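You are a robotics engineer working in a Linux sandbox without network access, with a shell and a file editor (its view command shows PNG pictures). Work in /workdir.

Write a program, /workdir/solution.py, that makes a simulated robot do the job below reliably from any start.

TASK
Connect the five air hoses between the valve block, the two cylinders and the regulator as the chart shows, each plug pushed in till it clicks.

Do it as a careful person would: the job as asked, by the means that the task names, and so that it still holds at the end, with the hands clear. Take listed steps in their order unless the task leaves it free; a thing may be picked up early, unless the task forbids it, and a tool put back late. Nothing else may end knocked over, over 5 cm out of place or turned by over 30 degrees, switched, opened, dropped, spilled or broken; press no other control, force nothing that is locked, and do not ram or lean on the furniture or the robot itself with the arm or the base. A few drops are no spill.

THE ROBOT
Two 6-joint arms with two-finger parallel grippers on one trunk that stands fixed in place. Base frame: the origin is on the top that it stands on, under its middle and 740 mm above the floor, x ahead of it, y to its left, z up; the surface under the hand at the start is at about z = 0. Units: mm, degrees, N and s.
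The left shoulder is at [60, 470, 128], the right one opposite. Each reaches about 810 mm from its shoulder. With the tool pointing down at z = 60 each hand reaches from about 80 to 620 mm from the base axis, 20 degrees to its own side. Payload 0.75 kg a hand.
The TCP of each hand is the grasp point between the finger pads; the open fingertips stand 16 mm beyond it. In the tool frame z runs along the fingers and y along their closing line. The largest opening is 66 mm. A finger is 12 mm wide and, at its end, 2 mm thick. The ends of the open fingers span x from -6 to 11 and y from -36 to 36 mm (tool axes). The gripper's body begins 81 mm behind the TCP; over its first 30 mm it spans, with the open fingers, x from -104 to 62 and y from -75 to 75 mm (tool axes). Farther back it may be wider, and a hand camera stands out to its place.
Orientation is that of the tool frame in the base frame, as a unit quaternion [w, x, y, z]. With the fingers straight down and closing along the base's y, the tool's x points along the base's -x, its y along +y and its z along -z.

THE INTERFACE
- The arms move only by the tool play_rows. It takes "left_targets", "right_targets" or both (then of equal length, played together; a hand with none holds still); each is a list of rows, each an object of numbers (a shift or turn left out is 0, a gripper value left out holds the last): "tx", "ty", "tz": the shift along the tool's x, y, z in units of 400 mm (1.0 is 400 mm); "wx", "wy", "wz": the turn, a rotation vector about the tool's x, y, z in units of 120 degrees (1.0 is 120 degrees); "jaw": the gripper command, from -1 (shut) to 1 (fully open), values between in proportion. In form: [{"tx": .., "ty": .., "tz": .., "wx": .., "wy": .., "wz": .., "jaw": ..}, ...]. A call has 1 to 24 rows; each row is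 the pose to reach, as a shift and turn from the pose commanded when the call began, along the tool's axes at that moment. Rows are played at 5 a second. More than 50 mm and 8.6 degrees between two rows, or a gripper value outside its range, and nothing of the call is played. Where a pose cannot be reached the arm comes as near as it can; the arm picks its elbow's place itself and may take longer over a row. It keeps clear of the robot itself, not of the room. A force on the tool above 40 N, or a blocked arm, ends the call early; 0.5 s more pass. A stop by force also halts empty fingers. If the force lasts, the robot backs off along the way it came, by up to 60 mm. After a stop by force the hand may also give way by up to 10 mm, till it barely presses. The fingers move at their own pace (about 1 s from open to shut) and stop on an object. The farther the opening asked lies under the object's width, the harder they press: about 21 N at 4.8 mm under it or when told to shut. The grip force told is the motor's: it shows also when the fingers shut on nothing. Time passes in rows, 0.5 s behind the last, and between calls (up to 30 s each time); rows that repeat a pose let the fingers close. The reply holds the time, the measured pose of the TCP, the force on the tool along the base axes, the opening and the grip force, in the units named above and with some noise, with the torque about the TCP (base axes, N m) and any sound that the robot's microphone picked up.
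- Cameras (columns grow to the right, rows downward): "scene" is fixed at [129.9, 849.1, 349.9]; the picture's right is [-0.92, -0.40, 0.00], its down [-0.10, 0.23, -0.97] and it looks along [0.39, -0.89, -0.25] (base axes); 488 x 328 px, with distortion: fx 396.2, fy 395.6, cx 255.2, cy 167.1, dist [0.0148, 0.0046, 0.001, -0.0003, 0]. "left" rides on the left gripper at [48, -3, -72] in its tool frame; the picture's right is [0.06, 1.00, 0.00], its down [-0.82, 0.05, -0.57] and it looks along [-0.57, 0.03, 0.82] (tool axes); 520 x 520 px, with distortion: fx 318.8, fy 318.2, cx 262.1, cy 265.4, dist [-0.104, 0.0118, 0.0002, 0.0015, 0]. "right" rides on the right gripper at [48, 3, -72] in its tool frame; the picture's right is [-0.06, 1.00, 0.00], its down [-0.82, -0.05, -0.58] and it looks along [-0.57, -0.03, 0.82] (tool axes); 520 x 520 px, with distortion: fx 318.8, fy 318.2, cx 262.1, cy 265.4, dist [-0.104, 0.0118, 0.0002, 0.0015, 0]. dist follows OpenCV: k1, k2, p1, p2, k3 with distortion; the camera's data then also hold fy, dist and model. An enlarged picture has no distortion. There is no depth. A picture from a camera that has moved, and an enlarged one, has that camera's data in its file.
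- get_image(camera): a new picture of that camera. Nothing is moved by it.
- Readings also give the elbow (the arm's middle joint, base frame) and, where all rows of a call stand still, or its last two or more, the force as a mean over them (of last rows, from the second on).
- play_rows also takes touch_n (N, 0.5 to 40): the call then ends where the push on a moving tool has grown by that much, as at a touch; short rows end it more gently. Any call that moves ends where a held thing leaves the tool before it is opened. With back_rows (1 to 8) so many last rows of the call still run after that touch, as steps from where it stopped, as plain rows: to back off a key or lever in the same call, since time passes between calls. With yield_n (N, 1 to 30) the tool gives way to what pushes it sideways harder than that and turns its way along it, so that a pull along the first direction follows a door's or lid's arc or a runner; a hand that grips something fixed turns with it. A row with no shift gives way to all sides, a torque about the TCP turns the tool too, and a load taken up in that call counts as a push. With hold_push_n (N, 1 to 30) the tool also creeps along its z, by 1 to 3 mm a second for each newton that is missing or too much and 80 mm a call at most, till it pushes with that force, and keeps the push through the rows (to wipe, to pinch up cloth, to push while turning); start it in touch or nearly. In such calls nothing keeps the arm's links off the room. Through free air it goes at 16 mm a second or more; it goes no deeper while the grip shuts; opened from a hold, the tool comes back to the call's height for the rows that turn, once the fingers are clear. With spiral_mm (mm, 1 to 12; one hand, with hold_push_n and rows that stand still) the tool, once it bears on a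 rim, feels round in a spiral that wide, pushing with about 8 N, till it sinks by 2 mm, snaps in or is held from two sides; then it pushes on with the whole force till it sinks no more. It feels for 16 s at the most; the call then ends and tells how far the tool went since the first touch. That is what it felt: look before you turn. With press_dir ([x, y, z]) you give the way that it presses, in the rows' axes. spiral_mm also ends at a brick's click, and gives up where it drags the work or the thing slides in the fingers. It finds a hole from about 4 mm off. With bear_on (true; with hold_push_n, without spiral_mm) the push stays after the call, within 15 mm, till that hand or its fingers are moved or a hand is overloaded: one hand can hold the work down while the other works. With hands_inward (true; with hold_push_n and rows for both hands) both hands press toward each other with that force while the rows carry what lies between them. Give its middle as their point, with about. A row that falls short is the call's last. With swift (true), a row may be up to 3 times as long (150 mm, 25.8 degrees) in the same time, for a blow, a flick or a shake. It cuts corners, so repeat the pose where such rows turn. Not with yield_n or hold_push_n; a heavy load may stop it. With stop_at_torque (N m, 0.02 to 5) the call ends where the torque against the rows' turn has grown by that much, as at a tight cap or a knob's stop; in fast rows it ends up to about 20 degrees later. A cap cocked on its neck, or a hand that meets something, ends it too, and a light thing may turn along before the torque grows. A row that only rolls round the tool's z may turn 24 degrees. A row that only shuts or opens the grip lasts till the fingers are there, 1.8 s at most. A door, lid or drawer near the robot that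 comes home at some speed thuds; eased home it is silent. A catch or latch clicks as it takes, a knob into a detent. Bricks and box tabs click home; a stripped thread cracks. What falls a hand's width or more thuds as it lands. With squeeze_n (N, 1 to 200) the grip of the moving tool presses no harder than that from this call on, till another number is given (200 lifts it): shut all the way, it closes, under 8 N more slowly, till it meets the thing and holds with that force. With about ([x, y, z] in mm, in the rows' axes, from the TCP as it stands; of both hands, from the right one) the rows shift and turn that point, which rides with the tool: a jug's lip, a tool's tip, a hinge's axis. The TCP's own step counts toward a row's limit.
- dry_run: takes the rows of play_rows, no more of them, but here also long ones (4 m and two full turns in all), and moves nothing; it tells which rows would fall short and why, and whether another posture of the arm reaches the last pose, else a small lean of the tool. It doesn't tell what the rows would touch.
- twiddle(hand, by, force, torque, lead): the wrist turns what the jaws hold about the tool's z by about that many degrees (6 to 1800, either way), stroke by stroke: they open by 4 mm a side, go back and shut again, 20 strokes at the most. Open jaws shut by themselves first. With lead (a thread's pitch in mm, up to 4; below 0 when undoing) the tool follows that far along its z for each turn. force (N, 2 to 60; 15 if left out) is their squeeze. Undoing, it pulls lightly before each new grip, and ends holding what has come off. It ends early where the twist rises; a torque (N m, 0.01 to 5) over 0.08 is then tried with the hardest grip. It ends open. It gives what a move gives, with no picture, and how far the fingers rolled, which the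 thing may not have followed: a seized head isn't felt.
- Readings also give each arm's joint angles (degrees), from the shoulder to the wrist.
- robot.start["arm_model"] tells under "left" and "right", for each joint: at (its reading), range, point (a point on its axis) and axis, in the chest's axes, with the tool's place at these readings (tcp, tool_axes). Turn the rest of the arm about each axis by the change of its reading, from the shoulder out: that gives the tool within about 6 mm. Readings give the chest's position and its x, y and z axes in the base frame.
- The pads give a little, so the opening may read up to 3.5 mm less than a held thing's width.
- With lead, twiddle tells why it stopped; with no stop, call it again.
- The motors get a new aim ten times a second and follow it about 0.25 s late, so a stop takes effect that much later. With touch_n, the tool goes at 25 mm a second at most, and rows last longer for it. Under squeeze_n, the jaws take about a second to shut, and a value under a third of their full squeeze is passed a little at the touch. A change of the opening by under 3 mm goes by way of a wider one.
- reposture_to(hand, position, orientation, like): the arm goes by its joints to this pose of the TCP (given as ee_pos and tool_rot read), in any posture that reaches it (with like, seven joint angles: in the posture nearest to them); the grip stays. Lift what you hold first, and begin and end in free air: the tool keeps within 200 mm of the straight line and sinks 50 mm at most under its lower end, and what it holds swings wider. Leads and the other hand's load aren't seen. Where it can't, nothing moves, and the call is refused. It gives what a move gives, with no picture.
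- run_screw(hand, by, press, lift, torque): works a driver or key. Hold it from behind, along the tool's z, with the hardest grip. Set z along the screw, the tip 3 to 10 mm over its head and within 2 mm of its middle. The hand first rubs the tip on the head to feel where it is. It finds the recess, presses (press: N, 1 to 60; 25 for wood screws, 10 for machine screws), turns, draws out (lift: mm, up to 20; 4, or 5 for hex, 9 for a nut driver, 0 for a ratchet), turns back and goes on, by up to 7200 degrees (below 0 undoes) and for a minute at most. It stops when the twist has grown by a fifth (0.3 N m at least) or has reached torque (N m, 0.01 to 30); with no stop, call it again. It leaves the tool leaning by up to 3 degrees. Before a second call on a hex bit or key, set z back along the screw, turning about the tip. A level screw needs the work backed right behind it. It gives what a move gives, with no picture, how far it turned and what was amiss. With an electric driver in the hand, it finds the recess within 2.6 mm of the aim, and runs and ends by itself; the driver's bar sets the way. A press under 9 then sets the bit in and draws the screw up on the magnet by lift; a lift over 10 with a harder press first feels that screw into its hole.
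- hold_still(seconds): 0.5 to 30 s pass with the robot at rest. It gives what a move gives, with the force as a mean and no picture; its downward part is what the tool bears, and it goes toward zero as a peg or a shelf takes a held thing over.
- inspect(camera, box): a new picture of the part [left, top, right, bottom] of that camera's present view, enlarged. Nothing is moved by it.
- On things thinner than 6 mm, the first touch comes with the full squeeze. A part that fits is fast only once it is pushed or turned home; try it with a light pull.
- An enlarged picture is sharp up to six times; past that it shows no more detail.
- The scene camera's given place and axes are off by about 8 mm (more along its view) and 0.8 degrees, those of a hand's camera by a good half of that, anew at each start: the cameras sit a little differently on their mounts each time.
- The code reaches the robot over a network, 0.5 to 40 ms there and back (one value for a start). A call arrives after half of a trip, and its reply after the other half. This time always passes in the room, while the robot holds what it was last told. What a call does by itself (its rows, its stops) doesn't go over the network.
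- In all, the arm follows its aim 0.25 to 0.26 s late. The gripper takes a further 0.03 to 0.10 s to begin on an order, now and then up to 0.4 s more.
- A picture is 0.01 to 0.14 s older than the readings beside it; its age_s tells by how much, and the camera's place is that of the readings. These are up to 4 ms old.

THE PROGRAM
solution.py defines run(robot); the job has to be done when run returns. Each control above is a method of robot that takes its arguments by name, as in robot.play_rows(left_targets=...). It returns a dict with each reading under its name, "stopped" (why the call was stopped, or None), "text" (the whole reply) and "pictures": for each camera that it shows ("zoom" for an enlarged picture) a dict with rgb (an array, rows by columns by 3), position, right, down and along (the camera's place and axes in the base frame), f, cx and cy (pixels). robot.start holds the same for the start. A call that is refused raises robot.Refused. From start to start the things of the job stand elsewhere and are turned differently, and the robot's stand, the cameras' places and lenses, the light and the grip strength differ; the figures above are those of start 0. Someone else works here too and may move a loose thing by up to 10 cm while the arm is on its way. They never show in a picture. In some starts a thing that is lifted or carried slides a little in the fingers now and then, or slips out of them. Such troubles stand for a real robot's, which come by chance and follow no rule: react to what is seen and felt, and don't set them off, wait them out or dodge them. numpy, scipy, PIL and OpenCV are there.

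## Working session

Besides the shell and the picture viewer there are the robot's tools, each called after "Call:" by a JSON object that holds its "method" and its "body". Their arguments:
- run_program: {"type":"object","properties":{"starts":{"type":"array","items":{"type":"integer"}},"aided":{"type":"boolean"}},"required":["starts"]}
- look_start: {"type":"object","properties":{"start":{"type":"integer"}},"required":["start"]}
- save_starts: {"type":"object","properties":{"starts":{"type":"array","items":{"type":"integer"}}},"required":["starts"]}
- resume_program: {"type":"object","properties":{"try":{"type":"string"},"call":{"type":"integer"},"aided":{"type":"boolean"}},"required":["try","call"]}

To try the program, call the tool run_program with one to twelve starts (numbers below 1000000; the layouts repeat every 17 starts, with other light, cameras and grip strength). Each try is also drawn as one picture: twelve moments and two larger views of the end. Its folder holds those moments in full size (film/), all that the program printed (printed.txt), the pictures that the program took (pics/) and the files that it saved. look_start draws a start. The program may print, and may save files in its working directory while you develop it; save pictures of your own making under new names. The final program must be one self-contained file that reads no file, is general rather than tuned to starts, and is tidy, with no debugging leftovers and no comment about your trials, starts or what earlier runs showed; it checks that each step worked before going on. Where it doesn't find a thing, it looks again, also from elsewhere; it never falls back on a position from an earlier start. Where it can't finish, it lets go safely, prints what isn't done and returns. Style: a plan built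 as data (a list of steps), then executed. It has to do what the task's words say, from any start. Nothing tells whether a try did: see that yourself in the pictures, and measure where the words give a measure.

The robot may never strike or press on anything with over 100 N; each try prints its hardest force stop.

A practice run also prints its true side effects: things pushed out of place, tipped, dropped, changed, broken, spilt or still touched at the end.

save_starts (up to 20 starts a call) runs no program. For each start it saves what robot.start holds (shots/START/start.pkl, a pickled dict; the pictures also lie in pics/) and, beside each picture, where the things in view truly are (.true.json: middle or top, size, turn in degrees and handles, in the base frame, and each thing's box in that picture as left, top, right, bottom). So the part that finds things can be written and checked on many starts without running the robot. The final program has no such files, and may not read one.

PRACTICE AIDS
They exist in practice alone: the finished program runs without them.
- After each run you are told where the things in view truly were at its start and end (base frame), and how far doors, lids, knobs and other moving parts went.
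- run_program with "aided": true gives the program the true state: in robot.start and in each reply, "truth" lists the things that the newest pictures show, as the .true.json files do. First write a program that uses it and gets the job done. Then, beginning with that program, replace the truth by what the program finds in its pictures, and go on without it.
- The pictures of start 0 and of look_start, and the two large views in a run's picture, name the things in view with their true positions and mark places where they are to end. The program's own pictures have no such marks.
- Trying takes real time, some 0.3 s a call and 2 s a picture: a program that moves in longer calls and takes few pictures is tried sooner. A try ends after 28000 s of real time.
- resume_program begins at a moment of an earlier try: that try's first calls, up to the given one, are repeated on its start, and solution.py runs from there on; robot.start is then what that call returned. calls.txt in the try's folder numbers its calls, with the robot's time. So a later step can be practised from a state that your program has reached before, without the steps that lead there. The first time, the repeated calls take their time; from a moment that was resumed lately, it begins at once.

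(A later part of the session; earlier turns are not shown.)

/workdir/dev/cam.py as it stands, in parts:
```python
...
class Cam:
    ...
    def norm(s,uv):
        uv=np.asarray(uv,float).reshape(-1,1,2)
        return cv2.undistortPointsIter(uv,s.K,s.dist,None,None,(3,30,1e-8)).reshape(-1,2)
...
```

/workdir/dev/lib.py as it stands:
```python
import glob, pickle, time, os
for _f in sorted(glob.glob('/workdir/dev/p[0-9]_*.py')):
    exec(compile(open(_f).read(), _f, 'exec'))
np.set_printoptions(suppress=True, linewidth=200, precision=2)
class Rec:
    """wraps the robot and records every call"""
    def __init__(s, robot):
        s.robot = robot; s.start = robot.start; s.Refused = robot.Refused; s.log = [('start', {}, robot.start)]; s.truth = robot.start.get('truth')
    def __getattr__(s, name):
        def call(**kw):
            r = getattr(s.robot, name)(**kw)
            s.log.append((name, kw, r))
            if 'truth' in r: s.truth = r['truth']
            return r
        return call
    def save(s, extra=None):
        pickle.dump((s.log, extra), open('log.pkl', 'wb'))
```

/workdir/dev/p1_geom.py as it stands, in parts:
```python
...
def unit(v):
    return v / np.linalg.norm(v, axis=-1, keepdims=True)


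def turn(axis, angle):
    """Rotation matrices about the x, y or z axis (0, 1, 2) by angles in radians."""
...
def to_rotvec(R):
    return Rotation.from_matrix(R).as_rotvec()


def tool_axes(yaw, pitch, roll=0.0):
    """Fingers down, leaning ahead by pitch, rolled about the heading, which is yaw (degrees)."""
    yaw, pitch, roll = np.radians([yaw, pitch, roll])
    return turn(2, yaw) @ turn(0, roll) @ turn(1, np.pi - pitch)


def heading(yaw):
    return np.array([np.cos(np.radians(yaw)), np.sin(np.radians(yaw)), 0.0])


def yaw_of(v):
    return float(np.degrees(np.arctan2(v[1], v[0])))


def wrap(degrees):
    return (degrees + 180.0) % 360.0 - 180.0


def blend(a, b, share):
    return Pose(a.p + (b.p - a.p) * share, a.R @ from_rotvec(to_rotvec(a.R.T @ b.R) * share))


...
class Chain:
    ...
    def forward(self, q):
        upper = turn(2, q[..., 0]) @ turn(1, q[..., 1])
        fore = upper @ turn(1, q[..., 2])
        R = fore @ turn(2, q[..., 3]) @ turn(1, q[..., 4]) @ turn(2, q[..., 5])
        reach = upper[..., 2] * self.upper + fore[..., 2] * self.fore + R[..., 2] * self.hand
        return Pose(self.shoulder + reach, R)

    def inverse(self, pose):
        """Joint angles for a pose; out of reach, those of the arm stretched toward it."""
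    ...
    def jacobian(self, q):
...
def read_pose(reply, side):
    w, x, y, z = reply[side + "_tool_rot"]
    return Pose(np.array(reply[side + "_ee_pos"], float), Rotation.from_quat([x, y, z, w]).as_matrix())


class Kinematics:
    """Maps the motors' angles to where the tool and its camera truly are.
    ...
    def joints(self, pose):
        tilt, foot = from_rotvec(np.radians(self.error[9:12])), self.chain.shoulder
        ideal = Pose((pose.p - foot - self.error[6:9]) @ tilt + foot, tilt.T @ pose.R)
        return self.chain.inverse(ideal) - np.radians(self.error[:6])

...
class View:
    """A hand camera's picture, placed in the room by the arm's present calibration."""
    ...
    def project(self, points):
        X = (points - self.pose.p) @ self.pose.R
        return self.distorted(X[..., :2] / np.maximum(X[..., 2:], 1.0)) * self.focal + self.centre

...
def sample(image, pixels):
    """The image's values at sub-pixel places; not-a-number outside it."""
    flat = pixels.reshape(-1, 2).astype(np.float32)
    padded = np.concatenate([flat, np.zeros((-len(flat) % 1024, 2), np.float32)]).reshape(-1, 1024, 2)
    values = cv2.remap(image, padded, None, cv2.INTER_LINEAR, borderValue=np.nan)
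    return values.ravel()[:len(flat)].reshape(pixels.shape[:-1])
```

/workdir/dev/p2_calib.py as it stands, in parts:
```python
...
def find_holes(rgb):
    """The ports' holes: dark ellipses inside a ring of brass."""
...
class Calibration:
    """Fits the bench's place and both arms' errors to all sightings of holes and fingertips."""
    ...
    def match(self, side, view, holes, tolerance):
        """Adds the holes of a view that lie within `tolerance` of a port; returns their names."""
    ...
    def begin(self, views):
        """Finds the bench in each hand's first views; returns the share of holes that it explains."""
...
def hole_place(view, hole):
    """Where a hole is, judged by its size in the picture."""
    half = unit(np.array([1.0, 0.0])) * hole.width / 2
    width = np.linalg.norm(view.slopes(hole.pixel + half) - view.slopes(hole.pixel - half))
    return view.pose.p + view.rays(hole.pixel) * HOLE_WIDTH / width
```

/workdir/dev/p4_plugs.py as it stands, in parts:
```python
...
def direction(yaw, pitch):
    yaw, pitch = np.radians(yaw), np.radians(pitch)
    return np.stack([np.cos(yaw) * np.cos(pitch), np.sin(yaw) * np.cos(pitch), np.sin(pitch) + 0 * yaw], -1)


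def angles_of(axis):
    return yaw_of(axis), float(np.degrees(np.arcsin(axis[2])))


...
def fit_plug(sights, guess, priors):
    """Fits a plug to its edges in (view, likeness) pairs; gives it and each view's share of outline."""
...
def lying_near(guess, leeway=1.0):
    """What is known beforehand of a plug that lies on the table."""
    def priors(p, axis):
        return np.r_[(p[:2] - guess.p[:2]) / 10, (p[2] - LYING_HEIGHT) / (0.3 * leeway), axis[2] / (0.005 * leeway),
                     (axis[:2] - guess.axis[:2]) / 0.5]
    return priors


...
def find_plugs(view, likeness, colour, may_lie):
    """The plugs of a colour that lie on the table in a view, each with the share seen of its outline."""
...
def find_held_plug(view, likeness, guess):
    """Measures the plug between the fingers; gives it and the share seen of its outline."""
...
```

View /workdir/v/m.png

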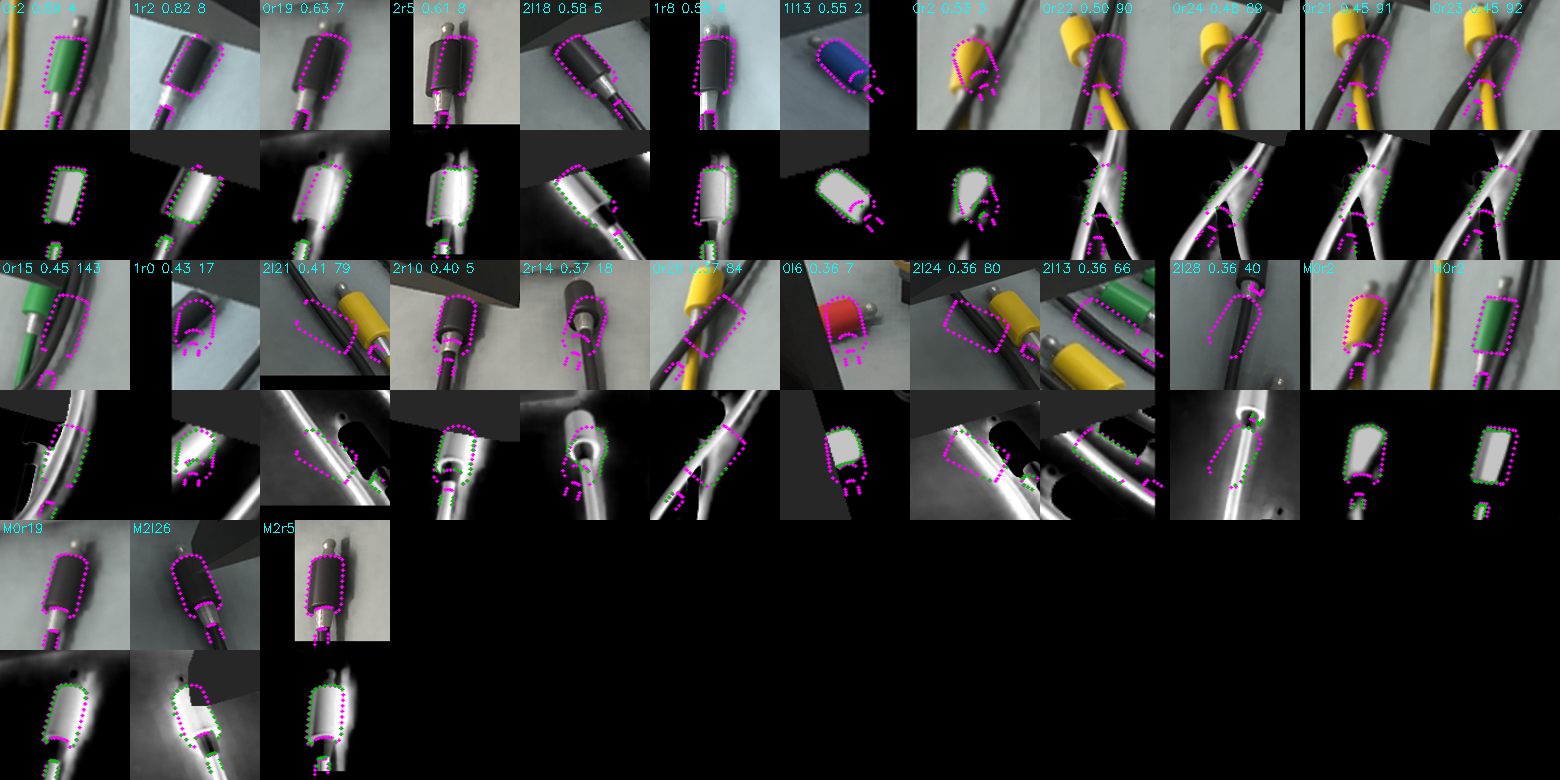

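```bash
cd /workdir; cat > dev/p3_arm.py <<'E'


# ---------------------------------------------------------------- moving an arm

FULL_OPENING = 66.0
TRAVEL_HEIGHT = 95.0


class Setback(Exception):
    """A step did not work out; it may be tried again."""


def backed(pose, distance):
    """The pose drawn back along the fingers."""
    return Pose(pose.p - pose.R[:, 2] * distance, pose.R)


def shifted(pose, shift):
    return Pose(pose.p + shift, pose.R)


def raised(pose, height=TRAVEL_HEIGHT):
    return backed(pose, max(height - pose.p[2], 0.0) / -pose.R[2, 2])


class Arm:
    """One arm, moved in true (calibrated) coordinates."""
    SAG = np.radians([0.0, 0.25, 0.15, 0.0, 0.0, 0.0])  # where the joints rest, from their aim
    FRICTION = np.radians([0.18, 0.8, 0.45, 0.2, 0.2, 0.15])  # how far they trail it
    STIFFNESS = np.array([300.0, 300.0, 300.0, 60.0, 100.0, 40.0])  # N m per radian

    def __init__(self, robot, side):
        self.robot, self.side, self.sign = robot, side, SIDES[side]
        self.kinematics = Kinematics(robot.start, side)
        self.chain = self.kinematics.chain
        self.jaw, self.heard, self.held, self.eye, self.parked = 1.0, [], None, None, False
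        self.take(robot.start)
        self.aim, self.goal = self.q.copy(), self.q.copy()

    def take(self, reply):
        self.q = self.chain.inverse(read_pose(reply, self.side))
        self.width = float(reply[self.side + "_grip_width"])
        if reply.get("heard"):
            self.heard.append(str(reply["heard"]))

    @property
    def pose(self):
        return self.kinematics.tool(self.q)

    @property
    def target(self):
        return self.kinematics.tool(self.goal)

    def strain(self, pose):
        """How awkward a pose is for the arm; infinite where it is out of reach."""
        _, lean, elbow, fore, wrist, hand = np.degrees(self.kinematics.joints(pose))
        if lean > 78 or not 28 < elbow < 150 or not 12 < wrist < 122 or max(abs(fore), abs(hand)) > 160:
            return np.inf
        return (max(55 - elbow, 0) / 12) ** 2 + (max(30 - wrist, 0) / 10) ** 2 + (max(abs(hand) - 110, 0) / 30) ** 2

    def send(self, aims):
        """Plays joint aims as rows."""
        self.parked = False
        for first in range(0, len(aims), 24):
            here, rows = self.chain.forward(self.aim), []
            for aim in aims[first:first + 24]:
                p, R = self.chain.forward(aim)
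                values = np.r_[here.R.T @ (p - here.p) / 400, np.degrees(to_rotvec(here.R.T @ R)) / 120, self.jaw]
                rows.append(dict(zip(("tx", "ty", "tz", "wx", "wy", "wz", "jaw"), map(float, values))))
            reply = self.robot.play_rows(**{self.side + "_targets": rows})
            self.take(reply)
            self.aim = aim.copy()
            if reply["stopped"]:
                self.aim, self.goal = self.q.copy(), self.q.copy()
                raise Setback(reply["stopped"])

    def move(self, *poses, step=30.0, rest=0):
        """Goes through the poses in straight lines, leading each joint by its friction."""
        last, here, aims = self.goal, self.target, []
        lead = np.clip(self.aim - self.goal + self.SAG, -self.FRICTION, self.FRICTION)
        for pose in poses:
            angle = np.degrees(np.linalg.norm(to_rotvec(here.R.T @ pose.R)))
            count = int(np.ceil(max(np.linalg.norm(pose.p - here.p) / step, angle / 6.0, 0.1)))
            for i in range(count):
                q = self.kinematics.joints(blend(here, pose, (i + 1) / count))
                q[1:3] += max(np.radians(20) - q[2], 0) * np.array([-0.5, 1])
                lead = np.clip(lead + 6 * (q - last), -self.FRICTION, self.FRICTION)
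                aims.append(q + lead - self.SAG)
                last = q
            here = pose
        self.goal = last
        self.send(aims + aims[-1:] * rest)

    def travel(self, pose):
        """Goes to a pose by a way that keeps above the hoses, and comes to rest there."""
        near = np.linalg.norm(pose.p - self.target.p) < 25
        self.move(*([pose] if near else [raised(self.target), raised(pose), pose]), rest=1)

    def settle(self, tolerance=0.6):
        """Nudges the joints that friction has left short of their goal."""
        for _ in range(3):
            short = self.goal - self.q
            effect = np.abs(short) * np.maximum(np.linalg.norm(self.chain.jacobian(self.q)[:3], axis=0), 30)
            if np.linalg.norm(self.pose.p - self.target.p) < tolerance:
                return
            led = (self.aim + self.SAG - self.q) * np.sign(short) > 0.5 * self.FRICTION
            aim = np.where(led, self.aim + short, self.goal + np.sign(short) * 0.9 * self.FRICTION - self.SAG)
            self.send([np.where(effect > 0.4 * tolerance, aim, self.aim)] * 2)

    def lean(self, base, point, force):
        """Holds the aim `base`, moved so that the soft joints put a force on a point at the tool."""
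        wrench = np.r_[force, np.cross(point - self.pose.p, force)] / 1000
        self.send([base + self.chain.jacobian(self.q).T @ wrench / self.STIFFNESS] * 3)

    def grip(self, opening, rows=1):
        self.jaw = float(np.clip(2 * opening / FULL_OPENING - 1, -1, 1))
        self.send([self.aim] * rows)

    def park(self):
        if not self.parked:
            self.travel(Pose(np.array([280.0, self.sign * 400.0, 220.0]), tool_axes(0, 0)))
            self.parked = True

    def look(self, box=None):
        if box is None:
            picture = self.robot.get_image(camera=self.side)["pictures"][self.side]
        else:
            picture = self.robot.inspect(camera=self.side, box=[int(v) for v in box])["pictures"]["zoom"]
        return View(picture, self.kinematics)
E
cat > dev/p5_job.py <<'E'


# ---------------------------------------------------------------- choosing poses

# Boxes round the bench's devices and the chart: (behind the ports' faces, leftward from port 3, up).
DEVICES = np.array([[(20, -128, 0), (84, 128, 82)], [(30, -128, 0), (74, 128, 128)],
                    [(20, 165, 0), (72, 330, 82)], [(20, -330, 0), (72, -160, 82)],
                    [(20, -425, 0), (66, -375, 158)], [(8, -422, 75), (66, -378, 125)],
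                    [(125, -700, 0), (400, 700, 420)]]
                   + [[(0, y - 12, 33), (20, y + 12, 57)] for y in PORT_ROW.values()], float)
# Points on the hand, in the tool's frame: the fingers, opened for a plug, and the body.
FINGERS = np.array([(x, way * y, z) for way in (1, -1) for z, y, xs in
                    [(16, 15, (-2, 8)), (0, 19, (-5, 11)), (-16, 23, (-8, 14)), (-32, 27, (-11, 17)),
                     (-48, 32, (-14, 20)), (-64, 38, (-17, 23))] for x in xs], float)
BODY = np.array([(x, y, z) for x in np.linspace(-104, 62, 8) for y in np.linspace(-75, 75, 7) for z in (-81, -111)])

PLUG_TIP = 26.0  # from the sleeve's middle to the end of the stem
HOME_DEPTH = 13.3  # how far a latched stem is in its port
GRASP_OPENING = 26.0
GRASP_BEHIND = 2.0  # the pads' middle, behind the sleeve's
TIP_HEIGHT = 2.0  # of the lowest fingertip over the table
HOVER = 70.0


class Bench:
    """The bench's place, as the calibration has it."""

    def __init__(self, calibration):
        self.calibration = calibration

    @property
    def inward(self):
        return heading(self.calibration.bench[2])

    def port(self, name):
        return self.calibration.port(name)

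    def local(self, points):
        x, y, yaw = self.calibration.bench
        return (points - [x, y, 0.0]) @ turn(2, np.radians(yaw))

    def place(self, local):
        x, y, yaw = self.calibration.bench
        return np.asarray(local, float) @ turn(2, np.radians(yaw)).T + [x, y, 0.0]

    def gap(self, points):
        """How far each point is from the nearest device."""
        local = self.local(points)[..., None, :]
        outside = np.maximum(DEVICES[:, 0] - local, local - DEVICES[:, 1])
        return np.linalg.norm(np.maximum(outside, 0), axis=-1).min(-1)

    def clears(self, pose, margin):
        body = pose.p + BODY @ pose.R.T
        return (self.gap(pose.p + FINGERS @ pose.R.T).min() > margin
                and min(self.gap(body).min(), body[:, 2].min() - 20) > max(margin, 6))

    def may_lie(self, points):
        local = self.local(points)
        return (self.gap(points) > 3) & (local[..., 0] < 70) & (points[..., 0] > 110) & (np.abs(points[..., 1]) < 640)


def cheapest(options):
    """The least costly of (cost, choice) pairs; (infinity, None) if none is possible."""
    return min((option for option in options if option[0] < np.inf), key=lambda option: option[0],
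               default=(np.inf, None))


def grasp_pose(plug, pitch, roll):
    """The fingertips on both sides of a sleeve, as low as the table allows."""
    R = tool_axes(yaw_of(plug.axis), pitch, roll)
    square = tool_axes(0, pitch)
    tips = FINGERS[FINGERS[:, 2] == 16] @ R.T
    depth = min(7.0, (plug.p[2] - TIP_HEIGHT - 14 * abs(R[2, 1])) / np.cos(np.radians(roll)))
    rise = -(FINGERS @ square.T)[:, 2].min() - depth
    behind = GRASP_BEHIND + (rise + 3 * square[2, 0]) * np.tan(np.radians(pitch)) * 0.6
    return Pose(plug.p + R @ square.T @ [-behind, 0.0, rise], R)


def plan_grasp(arm, bench, plug):
    options = []
    for pitch in (30, 25, 35, 20, 40):
        for roll in (0, 6, 12, -6):
            pose = grasp_pose(plug, pitch, -arm.sign * roll)
            cost = arm.strain(pose) + 0.3 * arm.strain(backed(pose, HOVER)) + ((pitch - 30) / 6) ** 2 + (roll / 6) ** 2
            if cost < np.inf and bench.clears(pose, 1.0):
                options.append((cost, pose))
    return cheapest(options)


def in_tool(tool, plug):
    return plug._replace(p=(plug.p - tool.p) @ tool.R, axis=plug.axis @ tool.R)


def in_room(tool, held):
    return held._replace(p=tool.p + tool.R @ held.p, axis=tool.R @ held.axis)


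def holding(held, p, axis, roll):
    """The tool's pose that puts a held plug at p, pointing along a level axis."""
    side = unit(np.array([0.0, 1.0, 0.0]) - held.axis * held.axis[1])
    R = turn(2, np.radians(yaw_of(axis))) @ turn(0, np.radians(roll)) @ np.array([held.axis, side, np.cross(held.axis, side)])
    return Pose(p - R @ held.p, R)


def at_port(bench, held, port, depth, roll):
    return holding(held, bench.port(port) + bench.inward * (depth - PLUG_TIP), bench.inward, roll)


def plan_insertion(arm, bench, held, port):
    """The cost and the roll of the best way to hold a plug in a port."""
    options = []
    for roll in (0, 6, 12, 18, 24, 30):
        pose = at_port(bench, held, port, HOME_DEPTH, -arm.sign * roll)
        if bench.clears(pose, 1.0):
            options.append((arm.strain(pose) + (roll / 14) ** 2, -arm.sign * roll))
    return cheapest(options)


def plan_view(arm, bench, spot, distance, yaw):
    """A steep view of a spot on the table, best from the given heading."""
    options = []
    for turned in range(-60, 61, 20):
        for pitch in (0, 10, 20, 30, 40):
            for roll in (0, 12, 24):
                R = tool_axes(turned, pitch, -arm.sign * roll)
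                pose = Pose(spot - R @ [-0.1 * distance, 0.0, distance], R)
                cost = arm.strain(pose) + (pitch / 15) ** 2 + (roll / 12) ** 2 + (wrap(turned - yaw) / 30) ** 2
                if cost < np.inf and pose.p[0] > 170 and bench.clears(pose, 30):
                    options.append((cost, pose))
    return cheapest(options)


# ---------------------------------------------------------------- the job

# Views for the calibration, as the left arm takes them: distance from the ports, y, z, yaw, pitch, roll.
SURVEY = [(165, 300, 130, 0, 15, 0), (125, 240, 85, -25, 30, 10), (145, 180, 150, 15, 5, 0),
          (120, 140, 80, 20, 30, -10), (175, 90, 120, 0, 20, -25), (115, 40, 80, -15, 30, -10),
          (175, 20, 85, 15, 30, 5), (125, 100, 110, -30, 25, 15)]
ATTEMPTS = 6


class Job:
    def __init__(self, robot):
        self.arms = [Arm(robot, side) for side in SIDES]
        self.calibration = Calibration({arm.side: arm.kinematics for arm in self.arms})
        self.bench = Bench(self.calibration)
        self.connected = set()
        self.last_seen = {}

    def use(self, arm):
        for other in self.arms:
            if other is not arm:
                other.park()
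        return arm

    # ---- finding the bench

    def distance_to_ports(self, arm):
        """Roughly how far ahead the ports are, seen from a safe height."""
        places = []
        for x, y, z, pitch in [(290, 150, 170, 25), (290, 40, 170, 25), (310, 260, 150, 25), (330, 100, 140, 15),
                               (250, 100, 200, 10), (340, 60, 170, 35)]:
            arm.travel(Pose(np.array([x, arm.sign * y, z], float), tool_axes(0, pitch)))
            view = arm.look()
            places += [hole_place(view, hole) for hole in find_holes(view.rgb)]
            if len(places) >= 5:
                return np.median(places, axis=0)[0]
        raise Setback("the ports are not in sight")

    def calibrate(self):
        views = {arm.side: [] for arm in self.arms}
        for shift in (-30, 25, -85):
            for arm in self.arms:
                ahead = self.distance_to_ports(self.use(arm))
                for distance, y, z, yaw, pitch, roll in SURVEY:
                    pose = Pose(np.array([ahead - distance, arm.sign * y + shift, z]),
                                tool_axes(arm.sign * yaw, pitch, arm.sign * roll))
                    if arm.strain(pose) < np.inf:
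                        arm.travel(pose)
                        views[arm.side].append(arm.look())
            if self.calibration.begin(views) > 0.7:
                for arm in self.arms:
                    arm.eye = Eye(views[arm.side])
                return
        raise Setback("the ports seen do not make up the bench")

    # ---- finding plugs

    def look_at(self, spot, colour, distance, yaw=0.0):
        """Looks at a spot on the table; gives the view, its likeness to a colour and the plugs in it."""
        options = [(plan_view(arm, self.bench, spot, distance, yaw), arm) for arm in self.arms]
        _, choice = cheapest((cost + 1.5 * arm.parked, (arm, pose)) for (cost, pose), arm in options)
        if choice is None:
            return None, None, []
        arm, pose = choice
        self.use(arm).travel(pose)
        return self.plugs_in_view(arm, colour)

    def plugs_in_view(self, arm, colour):
        view = arm.look()
        likeness = arm.eye.likeness(view, colour)
        found = find_plugs(view, likeness, colour, self.bench.may_lie)
        taken = [self.bench.port(port) - self.bench.inward * 13 for port in self.connected]
        found = [(plug, share) for plug, share in found
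                 if all(np.linalg.norm(np.cross(unit(plug.p - view.pose.p), place - view.pose.p)) > 8 for place in taken
                        if False)]
        return view, likeness, found

    def search(self, colour):
        """Looks over the table, outward from where they are expected, for a hose's loose plugs."""
        ports = [port for port in CHART[colour] if port not in self.connected]
        middle = np.mean([self.bench.port(port) for port in CHART[colour]], axis=0) - self.bench.inward * 90
        cells = self.bench.place([(x, y, LYING_HEIGHT) for x in range(-370, 0, 30) for y in range(-570, 451, 30)])
        cells = cells[self.bench.may_lie(cells)]
        found = []
        for yaw in (0.0, 40.0, -40.0):
            unseen, focus = cells, self.last_seen.get(colour, middle)
            while len(unseen):
                spot = unseen[np.linalg.norm(unseen - focus, axis=1).argmin()]
                view, likeness, plugs = self.look_at(spot, colour, 150.0, yaw)
                unseen = unseen[np.linalg.norm(unseen - spot, axis=1) > 45]
                if view is None:
                    continue
                corners = unseen[:, None] + 25 * direction(np.arange(0.0, 360, 90), 0.0)
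                unseen = unseen[np.isnan(sample(likeness, view.project(corners))).any(1) | (view.depth(unseen) > 340)]
                found = best_apart(found + plugs)
                sure = [plug for plug, share in found if share > 0.62]
                if len(sure) >= len(ports):
                    return sure[:len(ports)]
                if sure:
                    focus = sure[0].p
                    if np.linalg.norm(unseen - focus, axis=1).min(initial=np.inf) > 160:
                        return sure
            if found:
                return [plug for plug, _ in found[:len(ports)]]
        raise Setback(f"no loose {colour} plug is in sight")

    def choose(self, colour, shun):
        """The next plug of a hose and its port, such that the hose does not cross itself."""
        plugs = sorted(self.search(colour), key=lambda plug: self.bench.local(plug.p)[1])
        ports = sorted((port for port in CHART[colour] if port not in self.connected), key=PORT_ROW.get)
        pairs = zip(plugs, ports) if len(plugs) == len(ports) else [(plugs[0], port) for port in ports]
        plug, port = min(pairs, key=lambda pair: np.linalg.norm(pair[0].p - self.bench.port(pair[1]))
                         + 500 * sum(np.linalg.norm(pair[0].p - place) < 30 for place in shun))
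        self.last_seen[colour] = np.mean([other.p for other in plugs], axis=0)
        return plug, port

    # ---- handling plugs

    def arm_for(self, plug, port):
        options = []
        for arm in self.arms:
            cost, pose = plan_grasp(arm, self.bench, plug)
            if pose is not None:
                options.append((cost + plan_insertion(arm, self.bench, in_tool(pose, plug), port)[0], arm))
        return cheapest(options)[1]

    def measure(self, arm, plug):
        """Looks at a plug from above and along the way to it; gives it and the pose to grasp it."""
        _, pose = plan_view(arm, self.bench, plug.p, 90.0, yaw_of(plug.axis))
        sights = []
        for _ in range(4):
            if pose is not None:
                arm.travel(pose)
                view, likeness, found = self.plugs_in_view(arm, plug.colour)
                near = [other for other, _ in found if np.linalg.norm(other.p - plug.p) < 25]
                if not near:
                    raise Setback(f"the {plug.colour} plug is not where it was seen")
                before, plug = plug, near[0]
                sights = sights[-1:] + [(view, likeness)]
                if len(sights) == 2:
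                    both, shares = fit_plug(sights, plug, lying_near(plug, 6.0))
                    if min(shares) > 0.5:
                        plug = both
            _, grasp = plan_grasp(arm, self.bench, plug)
            if grasp is None:
                raise Setback(f"the {plug.colour} plug is out of reach")
            if len(sights) == 2 and np.linalg.norm(plug.p - before.p) < 8:
                return plug, grasp
            pose = backed(grasp, HOVER)
        raise Setback(f"the {plug.colour} plug could not be measured")

    def pick(self, arm, plug):
        plug, grasp = self.measure(self.use(arm), plug)
        arm.grip(GRASP_OPENING)
        arm.move(backed(grasp, 22), step=12)
        arm.settle(0.8)
        arm.move(grasp, step=5)
        arm.settle(1.0)
        tool = arm.pose
        arm.held = in_tool(tool, plug)
        arm.grip(0, rows=2)
        if not 14.0 < arm.width < 17.3:
            raise Setback(f"the fingers closed to {arm.width:.1f} mm, not on the {plug.colour} plug alone")
        back = -self.bench.inward * max(self.bench.local(plug.p)[0] + PLUG_TIP + 20, 0.0)
        arm.move(shifted(grasp, 5 * UP), shifted(grasp, back + 8 * UP), shifted(grasp, back + 60 * UP), step=12)

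    def measure_held(self, arm):
        """Updates where the plug sits in the fingers; gives how far its tip has shifted there."""
        view = arm.look((150, 130, 370, 350))
        likeness = arm.eye.likeness(view, arm.held.colour, open_fingers=False)
        plug, share = find_held_plug(view, likeness, in_room(view.tool, arm.held))
        if share < 0.3 or not 14.0 < arm.width < 17.3:
            raise Setback(f"the {arm.held.colour} plug is not well held")
        before, arm.held = arm.held, in_tool(view.tool, plug)
        return np.linalg.norm(arm.held.p - before.p + PLUG_TIP * (arm.held.axis - before.axis))

    def line_up(self, arm, port):
        """Brings the held plug in front of a port and looks at both; gives the roll to hold it at."""
        for _ in range(3):
            _, roll = plan_insertion(arm, self.bench, arm.held, port)
            if roll is None:
                raise Setback(f"the plug sits too askew in the fingers for port {port}")
            pose = at_port(self.bench, arm.held, port, -28.0, roll)
            if np.linalg.norm(pose.p - arm.target.p) > 45:
                arm.move(shifted(pose, 28 * UP - 10 * self.bench.inward), step=20)
            arm.move(pose, step=8, rest=1)
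            view = arm.look()
            if self.calibration.match(arm.side, view, find_holes(view.rgb), 3.0):
                self.calibration.fit()
            if self.measure_held(arm) < 3.0:
                break
        return roll

    def depth_in(self, arm, port):
        plug = in_room(arm.pose, arm.held)
        return (plug.p + PLUG_TIP * plug.axis - self.bench.port(port)) @ self.bench.inward

    def push_home(self, arm, port, roll, offset):
        """Enters the port and pushes ever harder; tells whether the plug clicked and holds."""
        def pose(depth):
            return shifted(at_port(self.bench, arm.held, port, depth, roll), offset)

        arm.move(pose(-12.0), step=6)
        arm.move(pose(-4.0), step=3)
        arm.settle(0.5)
        arm.heard.clear()
        arm.move(pose(7.5), step=3)
        if self.depth_in(arm, port) < 3.0:
            return False
        home = arm.kinematics.joints(pose(HOME_DEPTH - 1))
        base, arm.goal = arm.aim + home - arm.goal, home
        for force in (10, 17, 23, 29, 35):
            arm.lean(base, in_room(arm.pose, arm.held).p, force * self.bench.inward)
            if any("snap" in sound or "click" in sound for sound in arm.heard):
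                break
        else:
            arm.lean(base, in_room(arm.pose, arm.held).p, 0 * UP)
            return False
        depth = self.depth_in(arm, port)
        arm.lean(base, in_room(arm.pose, arm.held).p, -14 * self.bench.inward)
        holds = self.depth_in(arm, port) > depth - 3.0
        arm.lean(base, in_room(arm.pose, arm.held).p, 0 * UP)
        return holds

    def insert(self, arm, port):
        sideways = np.cross(UP, self.bench.inward)
        for offset in (0 * UP, 0 * UP, 2 * UP, -2 * UP, 2 * sideways, -2 * sideways):
            roll = self.line_up(arm, port)
            if self.push_home(arm, port, roll, offset):
                self.connected.add(port)
                self.let_go(arm)
                return
            arm.move(at_port(self.bench, arm.held, port, -20.0, roll), step=4)
        raise Setback(f"the plug does not click into port {port}")

    def let_go(self, arm):
        arm.held = None
        arm.grip(GRASP_OPENING + 2, rows=2)
        arm.move(backed(arm.target, 25), step=8)
        arm.move(raised(arm.target))
        arm.grip(FULL_OPENING)

    def put_down(self, arm, spot, axis, roll=0.0):
        pose = holding(arm.held, np.r_[spot[:2], LYING_HEIGHT + 3], axis, roll)
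        arm.move(shifted(pose, UP * max(arm.target.p[2] - pose.p[2], 5)), step=15)
        arm.move(pose, step=10)
        self.last_seen[arm.held.colour] = in_room(pose, arm.held).p
        self.let_go(arm)

    def recover(self):
        """Lays down what a hand may still hold, clear of the ports, and opens both hands."""
        for arm in self.arms:
            if arm.held is not None and arm.width > 4:
                plug = in_room(arm.pose, arm.held)
                back = max(self.bench.local(plug.p)[0] + 70, 0.0 if plug.p[2] > 20 else 25.0)
                self.put_down(arm, plug.p - self.bench.inward * back, unit(plug.axis * [1, 1, 0]))
            elif arm.jaw < 1:
                self.let_go(arm)

    def connect(self, colour):
        """Connects one more plug of a hose."""
        shun = []
        for _ in range(ATTEMPTS):
            try:
                self.recover()
                plug, port = self.choose(colour, shun)
                shun.append(plug.p)
                arm = self.arm_for(plug, port)
                if arm is None:
                    raise Setback(f"no arm can take the {colour} plug to port {port}")
                self.pick(arm, plug)
                self.insert(arm, port)
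                print(f"{colour} plug clicked into port {port}")
                return
            except Setback as setback:
                print(f"{colour}: {setback}")

    def finish(self):
        self.recover()
        for arm in self.arms:
            arm.park()
        missing = [f"{colour} to {port}" for colour, ports in CHART.items() for port in ports if port not in self.connected]
        print("Not done: " + ", ".join(missing) if missing else "All five hoses are connected.")


def best_apart(found):
    """Of (plug, share) pairs, the best one at each place, the best first."""
    found = sorted(found, key=lambda entry: -entry[1])
    return [(plug, share) for i, (plug, share) in enumerate(found)
            if all(np.linalg.norm(plug.p - other.p) > 15 for other, _ in found[:i])]


PLAN = ([(Job.calibrate,)] + [(Job.connect, colour) for colour in ("yellow", "red", "black", "green", "blue") for _ in range(2)]
        + [(Job.finish,)])


def run(robot):
    job = Job(robot)
    for step, *arguments in PLAN:
        step(job, *arguments)
E
cat > dev/trace.py <<'E'
"""development wrapper: runs the job with tracing"""
import sys, traceback, functools
sys.path.insert(0,'/workdir/dev')
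import lib
from lib import *
class Rec2:
    def __init__(s, robot):
        s.robot=robot; s.start=robot.start; s.Refused=robot.Refused; s.n=0; s.truth=robot.start.get('truth'); s.events=[]; s.last=robot.start; s.pics={}
    def __getattr__(s,name):
        def call(**kw):
            r=getattr(s.robot,name)(**kw); s.n+=1
            if 'truth' in r and r.get('pictures'): s.truth=r['truth']
            if name=='play_rows':
                s.last=r
                if r.get('heard') or r.get('stopped'): print(f'      [{s.n}] heard',r.get('heard'),'stopped',r.get('stopped'))
            if name in('get_image','inspect'):
                p=list(r['pictures'].values())[0]
                s.pics[s.n]=dict({k:v for k,v in p.items() if k!='rgb'},png=cv2.imencode('.png',p['rgb'])[1],side=kw['camera'],truth=r.get('truth'))
            return r
        return call
R=None; JOB=None
def f1(v): return np.round(np.asarray(v,float),1).tolist()
def tplug(col,p):
    T=[t for t in (R.truth or []) if t['name']==col+' hose plug']
    if not T: return ''
    t=min(T,key=lambda t:np.linalg.norm(t['centre']-p)); return f"true {t['centre']} {wrap(t['yaw']+90):.0f} tilt {t['tilt']}"
def fp(p): return f"{p.colour} {f1(p.p)} {f1(angles_of(p.axis))}"
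def wrapm(cls,name,after,before=None):
    f=getattr(cls,name)
    @functools.wraps(f)
    def g(*a,**k):
        if before: before(*a,**k)
        r=f(*a,**k); after(r,*a,**k); return r
    setattr(cls,name,g)
def st(a):
    t=a.target; return f"err {f1(a.pose.p-t.p)} {f1(np.degrees(to_rotvec(a.pose.R@t.R.T)))} F {f1(R.last[a.side+'_force'])} w {a.width}"
def look_after(v,a,box=None):
    v.n=R.n; R.pics[R.n].update(error=a.kinematics.error.copy(),bench=None if JOB.calibration.bench is None else JOB.calibration.bench.copy(),held=None if a.held is None else tuple(a.held))
wrapm(Arm,'look',look_after)
wrapm(Calibration,'begin',lambda r,c,v:print('calib share',round(r,2),c.bench,{s:(len(c.sightings[s]),len(v[s])) for s in v},*[f1(k.error) for k in c.kinematics.values()]))
wrapm(Job,'distance_to_ports',lambda r,j,a:print('  ahead',a.side,round(r)))
def piv(r,j,a,col):
    R.pics[R.n]['found']=[(tuple(p),s) for p,s in r[2]]; R.pics[R.n]['colour']=col
    print(f'  [{R.n}] view {a.side}',' | '.join(f"{fp(p)} {s:.2f}" for p,s in r[2]))
wrapm(Job,'plugs_in_view',piv)
wrapm(Job,'choose',lambda r,*a:print(f' choose {fp(r[0])} -> {r[1]}',tplug(r[0].colour,r[0].p)))
wrapm(Job,'measure',lambda r,j,a,p:print(f'  measured {fp(r[0])}',tplug(p.colour,r[0].p),'q',f1(np.degrees(a.kinematics.joints(r[1])))))
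def grip_b(a,o,rows=1):
    if o==0: print(f'  [{R.n}] before shut',st(a),'z',f1(a.pose.p[2]))
wrapm(Arm,'grip',lambda r,a,o,rows=1:o==0 and print(f'  [{R.n}] shut',st(a),R.last[a.side+'_finger_force']),grip_b)
_fh=lib.find_held_plug
def fh(view,like,guess):
    p,s=_fh(view,like,guess); h=in_tool(view.tool,p); g=in_tool(view.tool,guess); R.pics[view.n]['found']=[(tuple(p),s)]; R.pics[view.n]['colour']=p.colour
    print(f'  [{R.n}] held {f1(h.p)} {np.degrees(np.arctan2(h.axis[2],-h.axis[0])):.1f} was {f1(g.p)} {np.degrees(np.arctan2(g.axis[2],-g.axis[0])):.1f} share {s:.2f} room {fp(p)}',tplug(p.colour,p.p)); return p,s
lib.find_held_plug=fh
wrapm(Job,'depth_in',lambda r,j,a,p:print(f'    [{R.n}] depth {r:.1f}',st(a)))
wrapm(Arm,'lean',lambda r,a,b,p,F:print(f'    [{R.n}] lean {f1(F[0])}',st(a)))
wrapm(Arm,'settle',lambda r,a,*k:print(f'    [{R.n}] settled',st(a)))
wrapm(Job,'line_up',lambda r,j,a,p:print(f'  lined up {p} roll {r} elbow {np.degrees(a.q[2]):.0f} bench',j.calibration.bench))
_init=Job.__init__
def init(s,robot):
    global JOB; _init(s,robot); JOB=s
Job.__init__=init
def run(robot):
    global R
    R=Rec2(robot); t=time.process_time()
    try: lib.run(R)
    except Exception: traceback.print_exc(file=sys.stdout)
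    finally:
        tab={a.side:(a.eye.table,a.eye.fingers) for a in JOB.arms if a.eye}
        pickle.dump((robot.start,R.pics,tab),open('log.pkl','wb'))
        print('calls',R.n,'pics',len(R.pics),'time',R.last['time_s'],'cpu',round(time.process_time()-t))
E
mv dev/trace.py dev/tracer.py
cat > solution.py <<'E'
import sys; sys.path.insert(0,'/workdir/dev')
from tracer import run
E
python3 - <<'E'
import sys; sys.path.insert(0,'/workdir/dev')
from tracer import *
p=Plug('red',np.array([400,100,8.5]),heading(0))
for pitch,roll in [(30,0),(20,0),(40,0),(30,-6),(30,-12)]:
    g=grasp_pose(p,pitch,roll); print(pitch,roll,g.p,(g.p+FINGERS[FINGERS[:,2]==16]@g.R.T).round(1).tolist(), in_tool(g,p).p)
h=in_tool(grasp_pose(p,30,0),p); q=holding(h,p.p,p.axis,-10); print(q.R-tool_axes(0,30,-10),q.p)
E
```

```text
30 0 [394.59 100.    19.86] [[404.3, 115.0, 7.0], [395.7, 115.0, 2.0], [404.3, 85.0, 7.0], [395.7, 85.0, 2.0]] [ 0.99  0.   12.54]
20 0 [395.76 100.    19.77] [[403.1, 115.0, 5.4], [393.7, 115.0, 2.0], [403.1, 85.0, 5.4], [393.7, 85.0, 2.0]] [-0.13  0.   12.04]
40 0 [393.48 100.    19.4 ] [[405.3, 115.0, 8.4], [397.6, 115.0, 2.0], [405.3, 85.0, 8.4], [397.6, 85.0, 2.0]] [ 2.01  0.   12.54]
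30 -6 [394.09 101.34  21.22] [[403.8, 114.9, 6.9], [395.2, 114.4, 1.9], [403.8, 85.1, 10.0], [395.2, 84.6, 5.0]] [ 1.28 -0.   14.03]
30 -12 [393.61 102.95  22.38] [[403.3, 114.9, 6.7], [394.7, 113.9, 1.8], [403.3, 85.6, 12.9], [394.7, 84.6, 8.0]] [ 1.56  0.   15.48]
[[0. 0. 0.]
 [0. 0. 0.]
 [0. 0. 0.]] [394.59 101.97  19.68]
```

Call:
{"method": "run_program", "body": {"starts": [1], "aided": true}}

```text
start 1: the program ran to its end; ended at 486 s after 385 calls; force stops 5, the hardest at 42 N; side effects: wa black a is still touched; picture: runs/009_start1/film.png
truly, at the start (base frame, mm): red air hose middle [342.0, 340.0, 4.0]; red hose plug middle [477.0, 341.0, 9.0], turned -108.0 degrees; red hose plug middle [451.0, 261.0, 9.0], turned -108.0 degrees; yellow air hose middle [268.0, 95.0, 4.0]; yellow hose plug middle [391.0, 148.0, 9.0], turned -85.0 degrees; yellow hose plug middle [398.0, 64.0, 9.0], turned -85.0 degrees; green air hose middle [229.0, -208.0, 4.0]; green hose plug middle [311.0, -102.0, 9.0], turned -56.0 degrees; green hose plug middle [358.0, -171.0, 9.0], turned -56.0 degrees; black air hose middle [325.0, -43.0, 4.0]; black hose plug middle [451.0, -13.0, 9.0], turned -90.0 degrees; black hose plug middle [452.0, -97.0, 9.0], turned -90.0 degrees; blue air hose middle [314.0, -314.0, 4.0]; blue hose plug middle [446.0, -287.0, 9.0], turned -97.0 degrees; blue hose plug middle [436.0, -370.0, 9.0], turned -97.0 degrees; hose chart middle [710.0, 34.0, 197.0], turned -89.0 degrees
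truly, at the end (base frame, mm): red air hose middle [378.0, 205.0, 26.0]; red hose plug middle [494.0, 315.0, 45.0], turned -90.0 degrees; red hose plug middle [496.0, 95.0, 45.0], turned -91.0 degrees; yellow air hose middle [365.0, 176.0, 13.0]; yellow hose plug middle [486.0, 231.0, 9.0], turned -85.0 degrees; yellow hose plug middle [496.0, 145.0, 45.0], turned -90.0 degrees; green air hose middle [229.0, -208.0, 4.0]; green hose plug middle [311.0, -102.0, 9.0], turned -56.0 degrees; green hose plug middle [358.0, -171.0, 9.0], turned -56.0 degrees; black air hose middle [357.0, -22.0, 17.0]; black hose plug middle [496.0, -5.0, 45.0], turned -90.0 degrees; black hose plug middle [460.0, -106.0, 9.0], turned -99.0 degrees; blue air hose middle [314.0, -314.0, 4.0]; blue hose plug middle [446.0, -287.0, 9.0], turned -97.0 degrees; blue hose plug middle [436.0, -370.0, 9.0], turned -97.0 degrees; hose chart middle [710.0, 34.0, 197.0], turned -89.0 degrees
 up 4 roll 12.0 elbow 60 bench [506.52  43.75  -0.13]
    [370] settled err [0.3, -1.0, -1.1] [-0.3, 0.0, -0.1] F [2.4, 3.6, -4.5] w 15.4
    [371] depth 1.7 err [-5.6, 2.7, -4.1] [-0.3, 0.7, -0.1] F [-10.8, -11.0, 0.3] w 15.3
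  [375] held [3.8, 0.3, 16.1] 29.0 was [3.8, 0.3, 16.1] 29.1 share 0.73 room black [452.8, -7.8, 40.4] [-0.7, -0.3] true [454.0, -7.0, 41.0] -1 tilt 89
  lined up 4 roll 12.0 elbow 60 bench [506.53  43.76  -0.13]
    [380] settled err [-0.7, -0.0, -1.4] [0.1, 0.0, 0.2] F [7.3, 10.9, -2.8] w 15.3
    [381] depth 4.7 err [-2.7, 0.4, -2.3] [-0.1, 0.4, -0.2] F [-11.7, -12.2, 1.3] w 15.3
    [382] lean 10.0 err [-2.8, 0.7, -2.7] [-0.4, 0.2, -0.2] F [-16.6, -15.3, 0.2] w 15.3
    [383] lean 17.0 err [-1.7, 0.6, -2.9] [-0.8, -0.1, -0.1] F [-20.7, -17.6, -0.5] w 15.3
      [384] heard snap stopped None
    [384] lean 23.0 err [1.9, 0.0, -2.5] [-0.9, -0.9, 0.3] F [-13.0, -6.9, -1.0] w 15.3
    [384] depth 14.5 err [1.9, 0.0, -2.5] [-0.9, -0.9, 0.3] F [-13.0, -6.9, -1.0] w 15.3
Traceback (most recent call last):
  File "/workdir/dev/tracer.py", line 67, in run
    try: lib.run(R)
         ~~~~~~~^^^
  File "/workdir/dev/p5_job.py", line 431, in run
    step(job, *arguments)
    ~~~~^^^^^^^^^^^^^^^^^
  File "/workdir/dev/p5_job.py", line 403, in connect
    self.insert(arm, port)
    ~~~~~~~~~~~^^^^^^^^^^^
  File "/workdir/dev/p5_job.py", line 360, in insert
    if self.push_home(arm, port, roll, offset):
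       ~~~~~~~~~~~~~~^^^^^^^^^^^^^^^^^^^^^^^^^
  File "/workdir/dev/p5_job.py", line 351, in push_home
    arm.lean(base, in_room(arm.pose, arm.held).p, -14 * self.bench.inward)
    ~~~~~~~~^^^^^^^^^^^^^^^^^^^^^^^^^^^^^^^^^^^^^^^^^^^^^^^^^^^^^^^^^^^^^^
  File "/workdir/dev/tracer.py", line 33, in g
    r=f(*a,**k); after(r,*a,**k); return r
  File "/workdir/dev/p3_arm.py", line 113, in lean
    self.send([base + self.chain.jacobian(self.q).T @ wrench / self.STIFFNESS] * 3)
    ~~~~~~~~~^^^^^^^^^^^^^^^^^^^^^^^^^^^^^^^^^^^^^^^^^^^^^^^^^^^^^^^^^^^^^^^^^^^^^^
  File "/workdir/dev/p3_arm.py", line 70, in send
    reply = self.robot.play_rows(**{self.side + "_targets": rows})
  File "/workdir/dev/tracer.py", line 11, in call
    r=getattr(s.robot,name)(**kw); s.n+=1
Refused: row 1 steps farther than a row can; nothing moved
calls 384 pics 81 time 486.5 cpu 59
```

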